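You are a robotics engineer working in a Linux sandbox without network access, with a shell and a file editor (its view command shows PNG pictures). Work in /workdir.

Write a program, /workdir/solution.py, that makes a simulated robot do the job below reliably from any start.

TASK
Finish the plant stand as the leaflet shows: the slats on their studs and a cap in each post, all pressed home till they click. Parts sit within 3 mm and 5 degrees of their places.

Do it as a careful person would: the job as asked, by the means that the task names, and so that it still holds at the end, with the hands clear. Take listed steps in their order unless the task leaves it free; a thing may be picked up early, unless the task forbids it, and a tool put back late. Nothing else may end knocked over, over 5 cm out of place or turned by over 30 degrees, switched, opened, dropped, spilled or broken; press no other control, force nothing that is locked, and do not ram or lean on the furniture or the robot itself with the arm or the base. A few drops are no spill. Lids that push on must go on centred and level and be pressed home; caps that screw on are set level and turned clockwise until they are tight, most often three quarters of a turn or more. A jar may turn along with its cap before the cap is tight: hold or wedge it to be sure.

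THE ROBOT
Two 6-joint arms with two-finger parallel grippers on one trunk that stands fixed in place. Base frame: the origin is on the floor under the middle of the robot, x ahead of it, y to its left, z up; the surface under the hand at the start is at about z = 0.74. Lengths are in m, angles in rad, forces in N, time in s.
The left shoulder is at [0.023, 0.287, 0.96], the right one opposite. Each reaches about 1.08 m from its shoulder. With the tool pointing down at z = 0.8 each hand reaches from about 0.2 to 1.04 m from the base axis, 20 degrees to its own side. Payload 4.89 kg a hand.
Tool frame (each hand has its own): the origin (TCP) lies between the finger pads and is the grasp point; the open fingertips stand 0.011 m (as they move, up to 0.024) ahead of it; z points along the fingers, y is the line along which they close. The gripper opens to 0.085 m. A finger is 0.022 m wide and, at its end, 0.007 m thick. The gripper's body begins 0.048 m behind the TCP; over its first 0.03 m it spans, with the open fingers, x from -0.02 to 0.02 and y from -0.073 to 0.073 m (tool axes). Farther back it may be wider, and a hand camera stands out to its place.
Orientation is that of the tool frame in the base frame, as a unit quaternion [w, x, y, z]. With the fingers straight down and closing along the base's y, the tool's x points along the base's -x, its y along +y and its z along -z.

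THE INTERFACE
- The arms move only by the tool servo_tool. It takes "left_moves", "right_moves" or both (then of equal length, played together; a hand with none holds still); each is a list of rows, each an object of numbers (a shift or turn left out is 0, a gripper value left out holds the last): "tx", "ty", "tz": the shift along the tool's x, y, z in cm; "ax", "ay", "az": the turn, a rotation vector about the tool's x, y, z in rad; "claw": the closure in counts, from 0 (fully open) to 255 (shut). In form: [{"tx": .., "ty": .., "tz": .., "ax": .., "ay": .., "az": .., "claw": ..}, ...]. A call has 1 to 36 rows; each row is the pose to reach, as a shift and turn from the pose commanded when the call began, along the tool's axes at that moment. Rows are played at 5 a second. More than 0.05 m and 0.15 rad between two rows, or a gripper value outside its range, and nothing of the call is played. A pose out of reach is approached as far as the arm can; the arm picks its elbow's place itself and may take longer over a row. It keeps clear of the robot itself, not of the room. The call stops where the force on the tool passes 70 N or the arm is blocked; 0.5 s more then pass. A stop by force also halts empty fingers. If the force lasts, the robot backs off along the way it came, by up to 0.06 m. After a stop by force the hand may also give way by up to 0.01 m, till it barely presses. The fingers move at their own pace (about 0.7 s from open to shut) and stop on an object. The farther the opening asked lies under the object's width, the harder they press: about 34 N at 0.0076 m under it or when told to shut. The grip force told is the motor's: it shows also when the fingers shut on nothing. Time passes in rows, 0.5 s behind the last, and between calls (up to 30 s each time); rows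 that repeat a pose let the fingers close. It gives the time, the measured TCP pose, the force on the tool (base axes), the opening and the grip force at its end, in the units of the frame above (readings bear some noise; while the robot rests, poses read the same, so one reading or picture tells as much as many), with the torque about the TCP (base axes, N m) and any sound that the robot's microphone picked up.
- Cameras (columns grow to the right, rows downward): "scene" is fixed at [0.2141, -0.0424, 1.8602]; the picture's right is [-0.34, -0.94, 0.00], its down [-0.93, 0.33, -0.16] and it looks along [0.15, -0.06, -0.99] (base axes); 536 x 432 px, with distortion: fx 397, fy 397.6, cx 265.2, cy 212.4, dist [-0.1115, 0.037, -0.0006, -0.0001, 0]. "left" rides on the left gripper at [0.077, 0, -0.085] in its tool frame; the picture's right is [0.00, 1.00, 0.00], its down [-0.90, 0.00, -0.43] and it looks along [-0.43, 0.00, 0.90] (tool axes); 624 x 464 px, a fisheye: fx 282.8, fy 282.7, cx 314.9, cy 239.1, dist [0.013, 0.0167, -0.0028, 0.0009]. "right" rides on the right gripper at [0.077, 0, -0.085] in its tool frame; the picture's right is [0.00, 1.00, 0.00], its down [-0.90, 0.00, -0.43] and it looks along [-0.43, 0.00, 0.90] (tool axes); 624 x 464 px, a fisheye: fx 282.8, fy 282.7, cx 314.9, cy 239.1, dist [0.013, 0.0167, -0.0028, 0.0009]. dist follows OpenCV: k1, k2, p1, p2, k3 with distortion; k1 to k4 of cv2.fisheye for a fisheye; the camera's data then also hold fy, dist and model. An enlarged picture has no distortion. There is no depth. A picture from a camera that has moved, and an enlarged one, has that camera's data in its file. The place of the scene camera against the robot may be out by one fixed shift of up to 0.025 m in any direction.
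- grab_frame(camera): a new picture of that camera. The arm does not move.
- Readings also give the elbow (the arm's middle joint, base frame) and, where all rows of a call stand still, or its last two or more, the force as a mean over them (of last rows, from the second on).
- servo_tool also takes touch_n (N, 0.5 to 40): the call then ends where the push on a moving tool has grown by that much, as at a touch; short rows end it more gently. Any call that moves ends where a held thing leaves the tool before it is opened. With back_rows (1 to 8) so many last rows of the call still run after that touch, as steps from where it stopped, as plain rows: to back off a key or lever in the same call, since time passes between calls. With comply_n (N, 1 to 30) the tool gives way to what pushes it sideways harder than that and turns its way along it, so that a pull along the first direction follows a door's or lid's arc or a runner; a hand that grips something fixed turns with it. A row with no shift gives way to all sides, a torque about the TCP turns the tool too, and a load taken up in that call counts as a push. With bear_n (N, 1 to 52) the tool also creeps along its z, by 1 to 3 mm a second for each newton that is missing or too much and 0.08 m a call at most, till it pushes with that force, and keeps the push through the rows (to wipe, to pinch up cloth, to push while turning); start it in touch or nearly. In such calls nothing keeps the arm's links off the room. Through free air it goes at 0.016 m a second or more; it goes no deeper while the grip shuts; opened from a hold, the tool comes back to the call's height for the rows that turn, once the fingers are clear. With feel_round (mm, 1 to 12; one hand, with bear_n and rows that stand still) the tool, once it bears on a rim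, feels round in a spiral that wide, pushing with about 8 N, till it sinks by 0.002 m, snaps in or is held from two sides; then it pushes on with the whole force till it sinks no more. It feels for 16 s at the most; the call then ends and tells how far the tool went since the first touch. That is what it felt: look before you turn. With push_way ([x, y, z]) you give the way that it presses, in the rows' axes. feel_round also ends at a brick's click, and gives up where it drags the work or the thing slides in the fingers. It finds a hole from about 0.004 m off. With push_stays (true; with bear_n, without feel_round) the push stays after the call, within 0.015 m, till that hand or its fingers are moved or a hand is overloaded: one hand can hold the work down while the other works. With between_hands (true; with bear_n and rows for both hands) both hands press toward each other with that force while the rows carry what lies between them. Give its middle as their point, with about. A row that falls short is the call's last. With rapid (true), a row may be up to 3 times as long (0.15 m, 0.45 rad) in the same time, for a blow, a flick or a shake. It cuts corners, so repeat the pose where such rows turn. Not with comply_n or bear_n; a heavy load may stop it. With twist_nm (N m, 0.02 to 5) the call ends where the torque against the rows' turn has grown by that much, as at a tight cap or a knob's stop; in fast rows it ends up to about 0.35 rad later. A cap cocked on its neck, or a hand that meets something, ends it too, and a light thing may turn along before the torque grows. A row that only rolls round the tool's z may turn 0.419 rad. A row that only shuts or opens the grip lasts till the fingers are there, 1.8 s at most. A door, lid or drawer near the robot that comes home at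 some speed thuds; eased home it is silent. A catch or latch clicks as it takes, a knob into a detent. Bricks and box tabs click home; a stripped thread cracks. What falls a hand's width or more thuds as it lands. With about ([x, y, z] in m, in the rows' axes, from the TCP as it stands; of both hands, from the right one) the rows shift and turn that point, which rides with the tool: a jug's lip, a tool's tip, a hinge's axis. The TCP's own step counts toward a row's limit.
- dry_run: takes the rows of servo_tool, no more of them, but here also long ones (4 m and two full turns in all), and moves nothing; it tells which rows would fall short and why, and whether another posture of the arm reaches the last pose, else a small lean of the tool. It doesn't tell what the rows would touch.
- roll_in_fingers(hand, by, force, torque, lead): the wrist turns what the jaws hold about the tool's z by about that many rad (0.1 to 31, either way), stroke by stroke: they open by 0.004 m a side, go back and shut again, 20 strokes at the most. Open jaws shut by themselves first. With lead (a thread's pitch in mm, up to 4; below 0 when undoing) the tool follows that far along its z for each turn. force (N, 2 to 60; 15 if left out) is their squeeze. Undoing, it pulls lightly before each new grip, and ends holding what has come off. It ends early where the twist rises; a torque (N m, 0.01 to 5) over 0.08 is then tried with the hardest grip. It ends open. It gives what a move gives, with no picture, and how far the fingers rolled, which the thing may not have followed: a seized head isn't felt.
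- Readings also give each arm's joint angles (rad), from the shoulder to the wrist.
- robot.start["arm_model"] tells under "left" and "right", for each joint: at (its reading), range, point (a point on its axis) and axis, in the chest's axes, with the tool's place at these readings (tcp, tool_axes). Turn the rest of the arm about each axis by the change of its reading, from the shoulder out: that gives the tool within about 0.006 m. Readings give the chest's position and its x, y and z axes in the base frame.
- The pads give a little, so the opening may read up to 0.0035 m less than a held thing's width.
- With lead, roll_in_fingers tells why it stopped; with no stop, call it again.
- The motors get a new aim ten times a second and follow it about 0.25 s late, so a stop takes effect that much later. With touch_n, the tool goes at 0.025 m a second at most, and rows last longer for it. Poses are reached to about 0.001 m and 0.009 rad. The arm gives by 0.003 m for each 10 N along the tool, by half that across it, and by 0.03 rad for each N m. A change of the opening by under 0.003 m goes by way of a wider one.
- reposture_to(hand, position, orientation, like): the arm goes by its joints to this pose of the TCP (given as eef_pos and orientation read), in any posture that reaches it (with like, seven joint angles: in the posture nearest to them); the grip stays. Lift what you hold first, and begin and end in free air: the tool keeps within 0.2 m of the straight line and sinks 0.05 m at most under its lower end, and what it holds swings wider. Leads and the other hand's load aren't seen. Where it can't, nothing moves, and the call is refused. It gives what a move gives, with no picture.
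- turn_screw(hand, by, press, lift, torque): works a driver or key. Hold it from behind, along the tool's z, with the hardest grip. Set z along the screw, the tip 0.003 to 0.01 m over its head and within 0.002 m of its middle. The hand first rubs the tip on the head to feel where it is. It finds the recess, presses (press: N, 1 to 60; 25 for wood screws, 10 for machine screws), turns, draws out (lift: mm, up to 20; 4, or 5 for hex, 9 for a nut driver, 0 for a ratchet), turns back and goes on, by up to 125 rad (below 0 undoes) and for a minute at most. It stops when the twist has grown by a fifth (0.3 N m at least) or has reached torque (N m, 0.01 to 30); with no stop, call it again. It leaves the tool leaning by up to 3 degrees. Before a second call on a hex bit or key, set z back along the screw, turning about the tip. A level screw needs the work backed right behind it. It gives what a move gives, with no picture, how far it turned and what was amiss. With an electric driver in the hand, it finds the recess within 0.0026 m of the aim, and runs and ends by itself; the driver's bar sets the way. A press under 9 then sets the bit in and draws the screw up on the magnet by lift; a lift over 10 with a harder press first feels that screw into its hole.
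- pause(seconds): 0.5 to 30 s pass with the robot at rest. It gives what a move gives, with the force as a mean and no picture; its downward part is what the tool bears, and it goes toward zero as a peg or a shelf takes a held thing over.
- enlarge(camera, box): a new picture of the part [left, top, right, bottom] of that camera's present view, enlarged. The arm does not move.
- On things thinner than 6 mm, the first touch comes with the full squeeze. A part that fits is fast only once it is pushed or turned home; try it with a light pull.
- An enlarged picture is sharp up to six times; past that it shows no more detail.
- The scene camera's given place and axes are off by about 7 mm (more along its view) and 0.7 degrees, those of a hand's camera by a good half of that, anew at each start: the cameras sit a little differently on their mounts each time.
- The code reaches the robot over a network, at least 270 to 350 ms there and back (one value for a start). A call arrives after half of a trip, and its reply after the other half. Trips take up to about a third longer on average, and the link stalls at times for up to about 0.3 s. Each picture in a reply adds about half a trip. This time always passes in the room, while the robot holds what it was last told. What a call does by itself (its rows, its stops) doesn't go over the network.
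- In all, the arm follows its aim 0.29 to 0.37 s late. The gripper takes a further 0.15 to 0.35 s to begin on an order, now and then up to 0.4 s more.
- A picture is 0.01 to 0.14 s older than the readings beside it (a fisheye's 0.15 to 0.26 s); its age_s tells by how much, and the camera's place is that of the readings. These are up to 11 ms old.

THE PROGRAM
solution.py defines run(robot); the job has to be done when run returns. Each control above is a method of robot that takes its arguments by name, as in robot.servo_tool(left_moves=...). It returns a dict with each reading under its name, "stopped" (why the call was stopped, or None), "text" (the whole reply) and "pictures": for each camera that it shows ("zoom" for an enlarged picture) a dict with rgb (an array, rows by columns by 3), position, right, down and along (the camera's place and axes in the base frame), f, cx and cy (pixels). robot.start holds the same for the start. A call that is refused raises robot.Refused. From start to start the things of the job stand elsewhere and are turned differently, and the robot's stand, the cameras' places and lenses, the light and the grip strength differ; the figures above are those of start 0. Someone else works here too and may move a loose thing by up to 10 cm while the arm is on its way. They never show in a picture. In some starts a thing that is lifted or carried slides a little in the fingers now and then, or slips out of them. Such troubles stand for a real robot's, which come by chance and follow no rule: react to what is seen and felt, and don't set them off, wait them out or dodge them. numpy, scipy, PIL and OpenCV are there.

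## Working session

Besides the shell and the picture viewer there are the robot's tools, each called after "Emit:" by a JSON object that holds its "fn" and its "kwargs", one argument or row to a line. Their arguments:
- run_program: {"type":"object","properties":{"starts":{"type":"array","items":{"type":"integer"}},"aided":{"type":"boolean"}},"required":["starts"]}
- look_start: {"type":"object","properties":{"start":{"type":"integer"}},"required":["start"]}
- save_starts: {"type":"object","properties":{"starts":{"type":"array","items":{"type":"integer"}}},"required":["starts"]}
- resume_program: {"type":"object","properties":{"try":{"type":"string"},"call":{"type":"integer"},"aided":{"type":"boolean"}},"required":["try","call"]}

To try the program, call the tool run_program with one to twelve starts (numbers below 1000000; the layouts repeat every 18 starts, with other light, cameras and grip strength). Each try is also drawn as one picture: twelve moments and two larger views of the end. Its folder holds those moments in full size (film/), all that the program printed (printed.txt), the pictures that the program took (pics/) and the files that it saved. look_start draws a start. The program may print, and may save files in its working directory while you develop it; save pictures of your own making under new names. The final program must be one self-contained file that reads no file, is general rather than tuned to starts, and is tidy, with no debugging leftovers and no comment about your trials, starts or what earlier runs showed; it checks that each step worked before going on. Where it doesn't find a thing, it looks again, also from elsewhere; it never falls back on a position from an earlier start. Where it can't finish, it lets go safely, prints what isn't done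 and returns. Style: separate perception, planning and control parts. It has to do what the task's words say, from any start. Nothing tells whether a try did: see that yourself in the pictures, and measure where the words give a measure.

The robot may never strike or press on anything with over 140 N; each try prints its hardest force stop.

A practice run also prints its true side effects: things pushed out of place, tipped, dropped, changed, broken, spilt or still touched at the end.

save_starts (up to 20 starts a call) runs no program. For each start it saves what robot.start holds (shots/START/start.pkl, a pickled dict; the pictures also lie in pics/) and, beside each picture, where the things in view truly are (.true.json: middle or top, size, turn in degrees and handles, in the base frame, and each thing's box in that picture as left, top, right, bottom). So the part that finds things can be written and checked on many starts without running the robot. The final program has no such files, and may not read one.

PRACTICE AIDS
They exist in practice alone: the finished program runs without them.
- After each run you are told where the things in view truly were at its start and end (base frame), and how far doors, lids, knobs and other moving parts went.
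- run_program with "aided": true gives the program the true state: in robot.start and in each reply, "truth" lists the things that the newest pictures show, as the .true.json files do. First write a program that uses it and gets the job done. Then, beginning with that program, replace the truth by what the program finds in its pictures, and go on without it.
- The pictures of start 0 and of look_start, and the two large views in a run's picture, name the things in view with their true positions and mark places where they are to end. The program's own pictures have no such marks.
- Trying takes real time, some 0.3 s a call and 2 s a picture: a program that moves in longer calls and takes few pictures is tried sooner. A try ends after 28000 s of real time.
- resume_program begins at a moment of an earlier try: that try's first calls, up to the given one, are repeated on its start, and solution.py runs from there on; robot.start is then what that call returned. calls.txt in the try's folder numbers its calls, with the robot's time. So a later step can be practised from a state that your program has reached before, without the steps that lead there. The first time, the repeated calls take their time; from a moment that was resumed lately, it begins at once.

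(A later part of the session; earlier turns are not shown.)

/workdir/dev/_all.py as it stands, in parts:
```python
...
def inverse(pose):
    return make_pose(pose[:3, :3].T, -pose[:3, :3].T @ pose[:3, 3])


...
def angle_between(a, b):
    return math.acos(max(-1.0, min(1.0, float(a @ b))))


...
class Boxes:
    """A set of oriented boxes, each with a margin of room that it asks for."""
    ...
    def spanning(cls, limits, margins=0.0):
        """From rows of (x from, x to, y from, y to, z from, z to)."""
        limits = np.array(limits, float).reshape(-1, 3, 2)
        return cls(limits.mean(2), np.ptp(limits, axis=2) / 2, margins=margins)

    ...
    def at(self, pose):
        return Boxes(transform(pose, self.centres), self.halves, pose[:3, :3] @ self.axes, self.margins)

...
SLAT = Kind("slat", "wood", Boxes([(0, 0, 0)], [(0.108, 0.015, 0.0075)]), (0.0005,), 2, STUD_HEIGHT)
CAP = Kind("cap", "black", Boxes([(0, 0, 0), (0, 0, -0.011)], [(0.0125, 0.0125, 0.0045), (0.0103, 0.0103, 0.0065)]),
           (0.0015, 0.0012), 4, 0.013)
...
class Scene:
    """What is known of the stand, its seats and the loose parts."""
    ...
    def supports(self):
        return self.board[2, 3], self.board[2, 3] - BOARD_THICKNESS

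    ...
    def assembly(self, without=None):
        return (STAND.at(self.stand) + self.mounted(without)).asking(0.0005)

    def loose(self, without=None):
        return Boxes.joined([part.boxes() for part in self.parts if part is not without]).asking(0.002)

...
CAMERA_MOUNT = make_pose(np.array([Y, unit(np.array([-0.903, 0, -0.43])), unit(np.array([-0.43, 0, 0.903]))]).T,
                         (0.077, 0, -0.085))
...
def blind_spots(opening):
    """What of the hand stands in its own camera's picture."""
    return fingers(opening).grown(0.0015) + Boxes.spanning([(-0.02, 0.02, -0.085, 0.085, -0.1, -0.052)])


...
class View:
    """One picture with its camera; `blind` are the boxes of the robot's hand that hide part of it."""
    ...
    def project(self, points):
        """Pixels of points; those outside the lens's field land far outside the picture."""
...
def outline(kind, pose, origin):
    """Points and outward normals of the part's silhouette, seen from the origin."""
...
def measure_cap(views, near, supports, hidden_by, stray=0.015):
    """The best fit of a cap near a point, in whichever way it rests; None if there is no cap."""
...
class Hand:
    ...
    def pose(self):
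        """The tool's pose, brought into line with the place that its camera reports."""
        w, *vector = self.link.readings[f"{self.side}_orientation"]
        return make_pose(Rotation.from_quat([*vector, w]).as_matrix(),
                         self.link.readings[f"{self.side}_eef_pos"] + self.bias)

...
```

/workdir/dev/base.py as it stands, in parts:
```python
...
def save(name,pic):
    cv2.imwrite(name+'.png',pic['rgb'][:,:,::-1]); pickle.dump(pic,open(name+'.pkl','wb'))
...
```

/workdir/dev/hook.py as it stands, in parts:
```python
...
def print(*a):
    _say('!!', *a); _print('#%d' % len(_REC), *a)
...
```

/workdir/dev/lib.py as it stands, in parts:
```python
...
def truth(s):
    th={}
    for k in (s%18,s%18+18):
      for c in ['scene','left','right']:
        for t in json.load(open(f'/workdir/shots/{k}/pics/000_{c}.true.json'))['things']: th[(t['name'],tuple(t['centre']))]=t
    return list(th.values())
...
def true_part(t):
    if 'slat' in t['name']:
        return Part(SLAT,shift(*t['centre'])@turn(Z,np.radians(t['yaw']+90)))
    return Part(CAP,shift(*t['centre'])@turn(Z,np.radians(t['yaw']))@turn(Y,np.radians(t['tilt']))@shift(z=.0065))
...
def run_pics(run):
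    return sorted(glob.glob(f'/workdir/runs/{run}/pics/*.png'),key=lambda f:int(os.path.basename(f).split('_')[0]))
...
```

```bash
cd /workdir; cat >> dev/lib.py <<'E'
def load_rec(run):
    """start, list of (name,args,reply) with pictures filled in"""
    start,R,L=pickle.load(open(f'/workdir/runs/{run}/rec.pkl','rb')); F=run_pics(run)
    for c,p in start['pictures'].items(): p['file']=[f for f in F[:3] if c in os.path.basename(f)][0]
    it=iter(F[3:])
    for n,a,r in R:
        if isinstance(r,dict) and r.get('pictures'):
            for p in r['pictures'].values(): p['file']=next(it)
    return start,R
def fill(p): return {**p,'rgb':np.array(Image.open(p['file']).convert('RGB'))}
class Data:
    def __init__(self,s,no='011'):
        self.s=s; run=f'{no}_start{s}'; self.start,self.R=load_rec(run)
        self.key,self.marks,self.stand,self.board,self.cal=pickle.load(open(f'/workdir/runs/{run}/cal.pkl','rb'))
        self.parts=[true_part(t) for t in truth(s) if 'slat' in t['name'] or 'cap' in t['name']]
    def views(self,a,b):
        V=[]
        for n,args,r in self.R[a:b]:
            if n in('grab_frame','enlarge') and args['camera']!='scene':
                p=fill(list(r['pictures'].values())[0]); m,c=self.cal[args['camera']]
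                v=View(p,m,c,blind_spots(.085).at(View(p).reported@inverse(CAMERA_MOUNT))); v.side=args['camera']; v.truth=r.get('truth'); V.append(v)
        return V
    def scene(self,survey=None):
        sc=Scene(self.stand); sc.board=self.board
        sc.bench_top=Boxes.spanning([(-.207,1,-.473,1,-.5,-.01)]); return sc
    def looks(self):
        for (_,a,_),(k,b,i) in zip(self.marks,self.marks[1:]): yield self.parts[i],self.views(a,b)
STARTS=[2,5,9,11,17,21,24,26,33]
def crop(v,pt,half,k,f=None):
    u=v.project(pt); h=int(half/np.linalg.norm(v.origin-pt)*v.focal[0]); x0,y0=int(u[0])-h,int(u[1])-h
    s=k/(2*h); M=np.array([[s,0,-x0*s],[0,s,-y0*s]])
    im=cv2.warpAffine(v.rgb if f is None else f,M,(k,k),flags=cv2.INTER_CUBIC)
    return im,(lambda P:v.project(P)@M[:,:2].T+M[:,2])
E
cat > dev/b3.py <<'E'
from lib import *
ims=[]
for s in STARTS:
    D=Data(s); sc=D.scene()
    for part,V in D.looks():
        if part.kind is SLAT: continue
        sc.parts=[p for p in D.parts if p is not part]
        t=time.time(); f=measure_cap(V,part.pose[:3,3],sc.supports(),sc.assembly()+sc.loose())
        tilt=np.degrees(angle_between(part.pose[:3,2],Z))
        print(s,V[0].side[0]+V[1].side[0],'tilt%3.0f'%tilt,'None' if f is None else 'ag%.2f err%s axis%.0f'%(f.agreement,((f.pose-part.pose)[:3,3]*1000).round(1),np.degrees(angle_between(f.pose[:3,2],part.pose[:3,2]))),'%.1fs'%(time.time()-t))
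        if tilt>10 or len(ims)<4:
            for v in V:
                im,pr=crop(v,part.pose[:3,3]-.005*part.pose[:3,2],.026,310); im=(255*(im/255)**.6).astype(np.uint8)
                if f is not None:
                    for u in pr(outline(CAP,f.pose,v.origin)[0]): cv2.circle(im,tuple(np.round(u).astype(int)),1,(255,0,0),-1)
                ims.append(im)
while len(ims)%6: ims.append(ims[0]*0)
Image.fromarray(np.vstack([np.hstack(ims[i:i+6]) for i in range(0,len(ims),6)])).save('/tmp/a.png')
E
python3 dev/b3.py
```

```text
2 ll tilt  0 ag0.89 err[ 0.1  0.6 -0. ] axis0 0.4s
2 ll tilt  0 ag0.71 err[-0.1  0.4 -0.3] axis0 0.4s
2 ll tilt 77 ag0.79 err[-6.7  5.5 -0.2] axis85 0.4s
2 rr tilt 77 ag0.48 err[-5.9 -6.8 -0.7] axis87 0.4s
2 rr tilt  0 ag0.71 err[ 0.1 -0.6 -1.5] axis0 0.4s
2 rr tilt  0 ag0.69 err[ 0.6  0.2 -0.3] axis0 0.5s
5 rl tilt  0 ag0.67 err[-0.4 -0.1 -1.5] axis0 0.4s
5 ll tilt  0 ag0.47 err[ 7.8 -0.6 -3.1] axis77 0.4s
5 ll tilt  0 ag0.61 err[-0.2  0.5 -0.9] axis0 0.4s
5 lr tilt 77 ag0.43 err[  1.6  -7.2 -10.3] axis103 0.4s
5 rr tilt180 ag0.57 err[-0.7 -0.8 -2.3] axis0 0.4s
5 rr tilt 77 ag0.50 err[-0.4 -0.1 -0.9] axis1 0.4s
9 ll tilt 77 ag0.80 err[-6.7 -6.9 -0.2] axis87 0.4s
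9 ll tilt  0 ag0.72 err[-0.2 -0.1 -0.6] axis0 0.4s
9 ll tilt  0 ag0.84 err[-0.5 -0.3 -1.2] axis0 0.4s
9 rr tilt  0 ag0.82 err[ 0.2  0.5 -1. ] axis0 0.4s
9 rr tilt  0 ag0.60 err[ 0.2  0.4 -1.1] axis0 0.4s
9 rr tilt  0 ag0.86 err[ 0.6  0.3 -0.4] axis0 0.3s
11 ll tilt  0 ag0.67 err[ 0.2 -0.4 -0.6] axis0 0.4s
11 ll tilt  0 ag0.85 err[ 0.8  0.4 -1.2] axis0 0.4s
11 ll tilt  0 ag0.63 err[-0.3  0.2 -0.5] axis0 0.4s
11 rr tilt 77 ag0.36 err[-6.4  2.3  3.5] axis77 0.4s
11 rr tilt  0 ag0.59 err[ 0.3 -0.7 -1.6] axis0 0.4s
11 rr tilt 77 ag0.82 err[-8.1 -2.4 -0.9] axis89 0.4s
17 rr tilt  0 ag0.79 err[ 0.   0.9 -1.1] axis0 0.4s
17 rr tilt 77 ag0.57 err[-5.4  7.6 -0.3] axis87 0.4s
17 ll tilt 77 ag0.51 err[-7.5 -4.9 -0.7] axis88 0.4s
17 rr tilt  0 ag0.82 err[-0.   0.8 -1.5] axis0 0.4s
17 rr tilt  0 ag0.69 err[ 0.4  1.1 -0.4] axis0 0.4s
17 rr tilt  0 ag0.65 err[ 0.4  1.  -0.4] axis0 0.4s
21 rr tilt 77 ag0.68 err[-8.4 -4.  -0.6] axis86 0.4s
21 ll tilt  0 ag0.64 err[ 0.1  0.3 -0.6] axis0 0.4s
21 ll tilt  0 ag0.75 err[0.3 0.2 0.1] axis0 0.4s
21 rr tilt  0 ag0.86 err[-0.9  1.1 -0.1] axis0 0.4s
21 rr tilt  0 ag0.75 err[-0.9  0.5 -1.6] axis0 0.4s
21 rr tilt 77 ag0.72 err[-13.5  -1.3  -0.9] axis154 0.4s
24 ll tilt 77 ag0.73 err[-1.1 12.4 -0.7] axis154 0.4s
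24 ll tilt  0 ag0.60 err[-0.1 -0.1 -0.5] axis0 0.4s
24 ll tilt  0 ag0.73 err[-0.2 -0.4 -1. ] axis0 0.4s
24 rr tilt  0 ag0.67 err[-0.2  0.3 -1.5] axis0 0.4s
24 rr tilt  0 ag0.67 err[-1.3  1.2 -1.5] axis0 0.4s
24 rr tilt  0 ag0.80 err[-1.1  0.6 -1.2] axis0 0.4s
26 ll tilt 77 ag0.59 err[-12.6  -2.8  -0. ] axis154 0.4s
26 ll tilt  0 ag0.80 err[ 0.3 -0.2 -0.6] axis0 0.4s
26 ll tilt  0 ag0.59 err[ 0.2 -0.2 -0.5] axis0 0.4s
26 ll tilt  0 ag0.73 err[-0.1 -0.1 -0.4] axis0 0.4s
26 rr tilt  0 ag0.72 err[ 0.4  0.9 -1.2] axis0 0.4s
26 rr tilt  0 ag0.62 err[ 0.6  0.5 -0.4] axis0 0.4s
33 ll tilt  0 ag0.60 err[-0.3 -0.1 -1.3] axis0 0.5s
33 ll tilt  0 ag0.60 err[ 0.5  0.1 -0.8] axis0 0.5s
33 ll tilt  0 ag0.73 err[ 0.8  0.1 -1.2] axis0 0.4s
33 rr tilt  0 ag0.82 err[-0.1 -0.6 -0.7] axis0 0.4s
33 rr tilt  0 ag0.84 err[-0.3 -0.7 -1.5] axis0 0.4s
33 rr tilt  0 ag0.75 err[-0.4 -0.9 -1.6] axis0 0.4s
```

View /tmp/a.png

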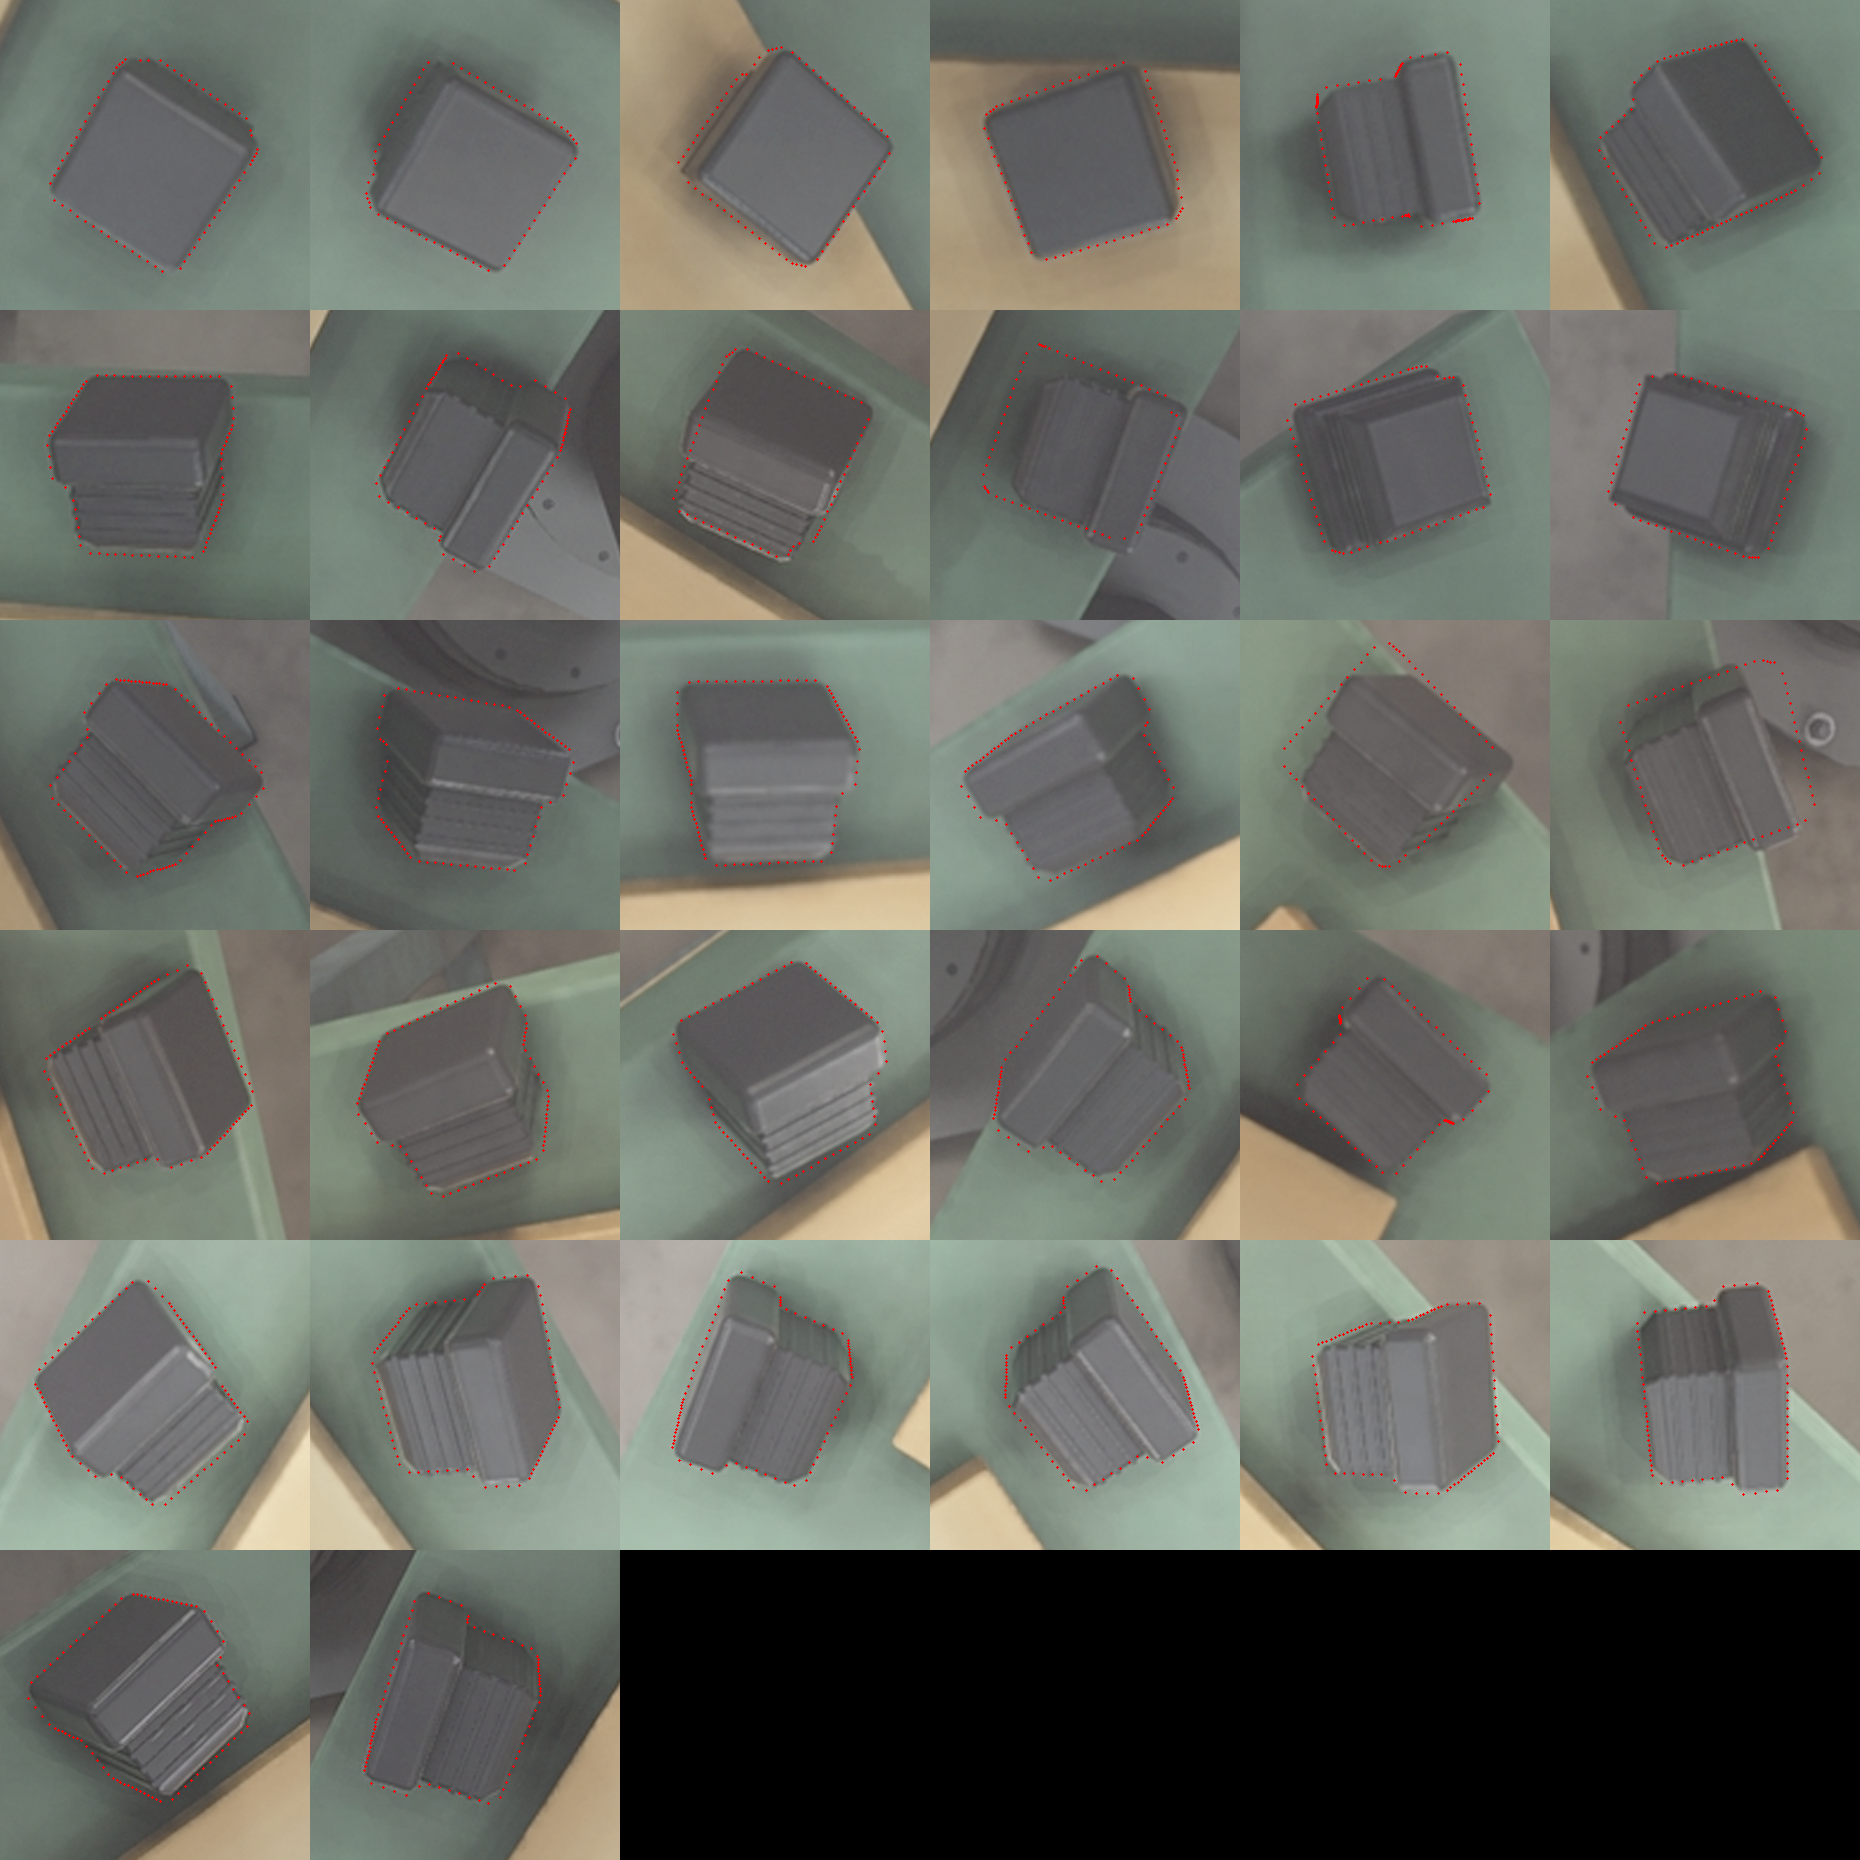

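```bash
cd /workdir; ls; ls src dev runs; wc -l src/*.py; cat src/p1.py
```

```text
dev
pics
runs
shots
solution.py
src
start0
dev:
_all.py
b1.py
b2.py
b3.py
ba1.py
ba2.py
base.py
build.sh
c1.py
c2.py
c3.py
col.py
collect.py
e1.py
e2.py
e3.py
e4.py
hook.py
l.py
lib.py
pp.py
t1.py
t2.py
t3.py
t4.py
t5.py
t6.py
t7.py
t8.py
tile.py

runs:
003_start5
004_start16
005_start0
006_start0
007_start0
008_start0
009_start1
009_start16
009_start5
009_start6
010_start0
011_start11
011_start16
011_start17
011_start2
011_start21
011_start24
011_start26
011_start33
011_start4
011_start5
011_start7
011_start9

src:
p1.py
p2.py
p3.py
p4.py
p5.py
  335 src/p1.py
  522 src/p2.py
  370 src/p3.py
  148 src/p4.py
  329 src/p5.py
 1704 total
"""Finish the two-step plant stand: three slats on the low step, three on the high step, then six caps.

The file has five parts: shapes (geometry and the measures of the kit), perception (pictures to poses),
planning (reach, clearance, viewpoints, grasps), control (the two hands) and the job that ties them together.
Lengths are in metres and angles in radians; a pose is a 4 x 4 matrix in the base frame.
"""
import functools
import itertools
import math
from dataclasses import dataclass

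import cv2
import numpy as np
from scipy.optimize import least_squares, linear_sum_assignment
from scipy.spatial.transform import Rotation

# =====================================================================================================
# Shapes
# =====================================================================================================

X, Y, Z = np.eye(3)
CORNER_SIGNS = np.array(list(itertools.product((-1.0, 1.0), repeat=3)))


def make_pose(rotation=None, position=(0.0, 0.0, 0.0)):
    pose = np.eye(4)
    if rotation is not None:
        pose[:3, :3] = rotation
    pose[:3, 3] = position
    return pose


def shift(x=0.0, y=0.0, z=0.0):
    return make_pose(position=(x, y, z))


def turn(axis, angle=1.0):
    return make_pose(cv2.Rodrigues(np.asarray(axis, float) * angle)[0])


def inverse(pose):
    return make_pose(pose[:3, :3].T, -pose[:3, :3].T @ pose[:3, 3])


def transform(pose, points):
    return np.asarray(points, float) @ pose[:3, :3].T + pose[:3, 3]


def unit(vectors):
    return vectors / (np.linalg.norm(vectors, axis=-1, keepdims=True) + 1e-12)


def rotation_vector(rotation):
    return Rotation.from_matrix(rotation).as_rotvec()


def nudged(pose, step):
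    """The pose shifted by step[:3] and turned by step[3:], both in its own axes."""
    return pose @ shift(*step[:3]) @ turn(step[3:])


def difference(pose, other):
    """The step that `nudged` needs to take `pose` to `other`."""
    relative = inverse(pose) @ other
    return np.concatenate([relative[:3, 3], rotation_vector(relative[:3, :3])])


def distance(pose, other):
    return float(np.linalg.norm(pose[:3, 3] - other[:3, 3]))


def angle_between(a, b):
    return math.acos(max(-1.0, min(1.0, float(a @ b))))


def turn_between(pose, other):
    return float(np.linalg.norm(difference(pose, other)[3:]))


def straight(start, goal, longest, widest):
    """Evenly spaced poses after `start` up to `goal`, at most so far and so many radians apart."""
    step = difference(start, goal)
    count = max(1, math.ceil(np.linalg.norm(step[:3]) / longest), math.ceil(np.linalg.norm(step[3:]) / widest))
    return [nudged(start, step * (index + 1) / count) for index in range(count)]


class Boxes:
    """A set of oriented boxes, each with a margin of room that it asks for."""

    def __init__(self, centres=(), halves=(), axes=None, margins=0.0):
        self.centres = np.array(centres, float).reshape(-1, 3)
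        self.halves = np.array(halves, float).reshape(-1, 3)
        count = len(self.centres)
        self.axes = np.broadcast_to(np.eye(3) if axes is None else axes, (count, 3, 3))
        self.margins = np.broadcast_to(margins, (count,))

    @classmethod
    def spanning(cls, limits, margins=0.0):
        """From rows of (x from, x to, y from, y to, z from, z to)."""
        limits = np.array(limits, float).reshape(-1, 3, 2)
        return cls(limits.mean(2), np.ptp(limits, axis=2) / 2, margins=margins)

    @classmethod
    def joined(cls, sets):
        sets = [cls(), *sets]
        return cls(*(np.concatenate([getattr(one, field) for one in sets])
                     for field in ("centres", "halves", "axes", "margins")))

    def __len__(self):
        return len(self.centres)

    def __getitem__(self, index):
        return Boxes(self.centres[index], self.halves[index], self.axes[index], self.margins[index])

    def __add__(self, other):
        return Boxes.joined([self, other])

    def at(self, pose):
        return Boxes(transform(pose, self.centres), self.halves, pose[:3, :3] @ self.axes, self.margins)

    def grown(self, amount):
        return Boxes(self.centres, self.halves + amount, self.axes, self.margins)

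    def asking(self, margins):
        return Boxes(self.centres, self.halves, self.axes, margins)

    def corners(self):
        return self.centres[:, None] + (CORNER_SIGNS * self.halves[:, None]) @ self.axes.transpose(0, 2, 1)

    def crossed_by(self, origin, points, beyond=1.0):
        """For each point: does the ray from the origin meet a box within `beyond` times the way to the point?"""
        start = np.einsum("bi,bij->bj", origin - self.centres, self.axes)[:, None]
        way = (points - origin) @ self.axes
        way = np.where(np.abs(way) < 1e-12, 1e-12, way)
        first, second = (-self.halves[:, None] - start) / way, (self.halves[:, None] - start) / way
        enter, leave = np.minimum(first, second).max(2), np.maximum(first, second).min(2)
        return ((enter < leave) & (leave > 0) & (enter < beyond)).any(0)

    def gap_to(self, other, enough=0.03):
        """The least room between the two sets beyond their margins (separating axes), up to `enough`."""
        offset = other.centres[None] - self.centres[:, None]
        margin = self.margins[:, None] + other.margins[None]
        local = np.abs(np.einsum("abi,bij->abj", offset, other.axes)) - other.halves
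        rough = np.linalg.norm(np.maximum(local, 0), axis=2) - np.linalg.norm(self.halves, axis=1)[:, None]
        i, j = np.nonzero(rough - margin < enough)
        if not len(i):
            return enough
        mine, theirs = self.axes[i].transpose(0, 2, 1), other.axes[j].transpose(0, 2, 1)
        skew = np.cross(mine[:, :, None], theirs[:, None]).reshape(-1, 9, 3)
        normals = np.concatenate([mine, theirs, unit(skew + 1e-7)], axis=1)
        extent = (np.abs(normals @ self.axes[i]) @ self.halves[i][:, :, None]
                  + np.abs(normals @ other.axes[j]) @ other.halves[j][:, :, None])
        gaps = (np.abs(normals @ offset[i, j][:, :, None]) - extent)[:, :, 0].max(1) - margin[i, j]
        return min(enough, float(gaps.min()))


# ----- The kit. The stand's origin is the middle of its foot; x runs along the slats, +y toward the low step.

BENCH_HEIGHT = 0.74
BOARD_THICKNESS = 0.01
HALF_SPAN = 0.095
POST_HALF, OPENING_HALF, BAR_HALF = 0.0125, 0.0105, 0.01
LOW_RAIL_TOP, HIGH_RAIL_TOP, CROSSBAR_TOP = 0.065, 0.125, 0.04
STUD_HEIGHT = 0.012
STUD_PLACES = (0.0375, 0.1325, 0.085)
RING_RADIUS = 0.0065
POST_TOPS = np.array([(side * HALF_SPAN, y, top) for y, top in ((0.17, 0.087), (0.0, 0.147), (-0.17, 0.147))
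                      for side in (1, -1)])


def _bars(xs, ys, top, along):
    half = [BAR_HALF] * 3
    half[along] = HALF_SPAN - POST_HALF if along == 0 else 0.085 - POST_HALF
    centres = [(x, y, top - BAR_HALF) for x in xs for y in ys]
    return Boxes(centres, [half] * len(centres))


POSTS = Boxes(POST_TOPS * (1, 1, 0.5), [(POST_HALF, POST_HALF, top / 2) for top in POST_TOPS[:, 2]])
LOW_RAILS = _bars((-HALF_SPAN, HALF_SPAN), (0.085,), LOW_RAIL_TOP, along=1)
HIGH_RAILS = _bars((-HALF_SPAN, HALF_SPAN), (-0.085,), HIGH_RAIL_TOP, along=1)
CROSSBARS = _bars((0.0,), (-0.17, 0.0, 0.17), CROSSBAR_TOP, along=0)
STAND = Boxes.joined([POSTS, LOW_RAILS, HIGH_RAILS, CROSSBARS])
STUDS = Boxes.spanning([(x - 0.003, x + 0.003, way * y - 0.003, way * y + 0.003, top, top + STUD_HEIGHT)
                        for way, top in ((1, LOW_RAIL_TOP), (-1, HIGH_RAIL_TOP))
                        for y in STUD_PLACES for x in (-HALF_SPAN, HALF_SPAN)])


@dataclass(frozen=True, eq=False)
class Kind:
    """A kind of part. Its origin is where it is gripped; z points up when it is mounted."""
    name: str
    colour: str
    shape: Boxes
    rounding: tuple      # radius of each box's edges
    symmetry: int        # alike after 1/symmetry of a turn about z
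    engagement: float    # how far it travels from first entering to home

    @property
    def top(self):
        return self.shape.halves[0, 2]

    def alike(self, pose):
        return [pose @ turn(Z, 2 * math.pi * k / self.symmetry) for k in range(self.symmetry)]


SLAT = Kind("slat", "wood", Boxes([(0, 0, 0)], [(0.108, 0.015, 0.0075)]), (0.0005,), 2, STUD_HEIGHT)
CAP = Kind("cap", "black", Boxes([(0, 0, 0), (0, 0, -0.011)], [(0.0125, 0.0125, 0.0045), (0.0103, 0.0103, 0.0065)]),
           (0.0015, 0.0012), 4, 0.013)
CAP_LYING = math.radians(77)


@dataclass(eq=False)
class Part:
    kind: Kind
    pose: np.ndarray
    failures: int = 0

    def boxes(self):
        return self.kind.shape.at(self.pose)


@dataclass(eq=False)
class Seat:
    """Where a part belongs, in the stand's axes."""
    name: str
    kind: Kind
    place: np.ndarray
    post: int = -1
    filled: bool = False
    clicked: bool = False


def leaflet_seats():
    """The twelve seats in the leaflet's order."""
    seats = [Seat(f"{level} slat {number + 1}", SLAT, shift(0, way * y, top + SLAT.top))
             for level, way, top in (("low", 1, LOW_RAIL_TOP), ("high", -1, HIGH_RAIL_TOP))
             for number, y in enumerate(STUD_PLACES)]
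    return seats + [Seat(f"cap {post + 1}", CAP, shift(*top) @ shift(z=CAP.top), post)
                    for post, top in enumerate(POST_TOPS)]


def resting(kind, rotation, x, y, support):
    """The pose of a part that rests with this rotation on a level support."""
    return shift(x, y, support - kind.shape.at(rotation).corners()[..., 2].min()) @ rotation


# ----- The work place, in the axes of the parts board's top.

BOARD = Boxes.spanning([(-0.165, 0.165, -0.41, 0.41, -BOARD_THICKNESS, 0)])
BENCH = Boxes.spanning([(-1, 1, -1.5, 1.5, -0.5, -BOARD_THICKNESS)])
LEAFLET_AND_WALL = Boxes.spanning([(0.17 + 0.025 * k, 1, -1.5, 1.5, -0.1, 0.04 + 0.047 * k) for k in range(6)]
                                  + [(0.42, 1, -1.5, 1.5, -0.1, 1.5)])
CLUTTER_HEIGHT = 0.055
TRUNK = Boxes.spanning([(-0.2, 0.16, -0.58, 0.58, 0.5, 0.8), (-0.11, -0.045, -0.03, 0.03, 0.8, 2)], margins=0.004)


class Scene:
    """What is known of the stand, its seats and the loose parts."""

    def __init__(self, stand):
        self.stand = self.board = stand
        self.bench_top = BENCH
        self.seats, self.parts = leaflet_seats(), []

    def over_bench(self, points, inside=0.0):
        """For each point: is the bench under it, with so much to spare?"""
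        local = transform(inverse(self.board), points) - self.bench_top.centres[0]
        return (np.abs(local) < self.bench_top.halves[0] - inside)[..., :2].all(-1)

    def supports(self):
        return self.board[2, 3], self.board[2, 3] - BOARD_THICKNESS

    def open_posts(self):
        return [seat.post for seat in self.seats if seat.kind is CAP and not seat.filled]

    def mounted(self, without=None):
        return Boxes.joined([seat.kind.shape.at(self.stand @ seat.place) for seat in self.seats
                             if seat.filled and seat is not without])

    def assembly(self, without=None):
        return (STAND.at(self.stand) + self.mounted(without)).asking(0.0005)

    def loose(self, without=None):
        return Boxes.joined([part.boxes() for part in self.parts if part is not without]).asking(0.002)

    def obstacles(self, without=None):
        """All that a hand must miss. Past the outermost parts, at both ends of the board, other things may lie."""
        along = transform(inverse(self.board), self.loose().corners())[..., 1]
        low, high = min(-0.5, along.min(initial=0) - 0.1), max(0.5, along.max(initial=0) + 0.1)
        clutter = Boxes.spanning([(-0.25, 1, near, far, -0.1, CLUTTER_HEIGHT) for near, far in ((-2, low), (high, 2))])
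        room = (BOARD.grown((0.003, 0.003, 0)) + BENCH).asking(0.001) + LEAFLET_AND_WALL + clutter
        return Boxes.joined([room.at(self.board), TRUNK, self.assembly(), STUDS.at(self.stand), self.loose(without)])


# ----- The hand, in the tool's axes.

FULL_OPENING = 0.085
PAD_HALF_WIDTH = 0.011
CAMERA_MOUNT = make_pose(np.array([Y, unit(np.array([-0.903, 0, -0.43])), unit(np.array([-0.43, 0, 0.903]))]).T,
                         (0.077, 0, -0.085))
HAND_BODY = Boxes.spanning([(-0.02, 0.02, -0.045, 0.045, -0.1, -0.048),
                            (-0.014, 0.014, -0.072, 0.072, -0.096, -0.064),
                            (-0.04, 0.04, -0.04, 0.04, -0.2, -0.095),
                            (-0.056, -0.028, -0.02, 0.02, -0.122, -0.08)], margins=0.005)
CAMERA_BODY = Boxes.spanning([(0.066, 0.104, -0.018, 0.018, -0.115, -0.077),
                              (0.035, 0.07, -0.008, 0.008, -0.128, -0.098)], margins=0.006)


def fingertip(opening):
    """How far the fingertips stand ahead of the TCP."""
    return math.sqrt(0.0572 ** 2 - (opening / 2 - 0.005) ** 2) - 0.0327


@functools.lru_cache(maxsize=64)
def fingers(opening):
    """Pad, back, joint and outer link of both fingers."""
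    inner, tip = opening / 2, fingertip(opening)
    finger = Boxes.spanning([(-PAD_HALF_WIDTH, PAD_HALF_WIDTH, inner, inner + 0.007, tip - 0.038, tip),
                             (-0.008, 0.008, inner + 0.007, inner + 0.0145, tip - 0.04, tip - 0.0065),
                             (-0.0195, 0.0195, inner - 0.002, inner + 0.03, -0.05, tip - 0.037)], margins=(0, 0, 0.002))
    knuckle, joint = np.array([0, 0.064, -0.07]), np.array([0, inner + 0.029, tip - 0.046])
    along = unit(joint - knuckle)
    finger += Boxes([(knuckle + joint) / 2], [(0.014, 0.008, np.linalg.norm(joint - knuckle) / 2 + 0.007)],
                    np.array([X, np.cross(along, X), along]).T, margins=0.002)
    return finger + finger.at(turn(Z, math.pi))


def hand_shape(*openings):
    return Boxes.joined([HAND_BODY, CAMERA_BODY, *map(fingers, openings)])


def blind_spots(opening):
    """What of the hand stands in its own camera's picture."""
    return fingers(opening).grown(0.0015) + Boxes.spanning([(-0.02, 0.02, -0.085, 0.085, -0.1, -0.052)])
```

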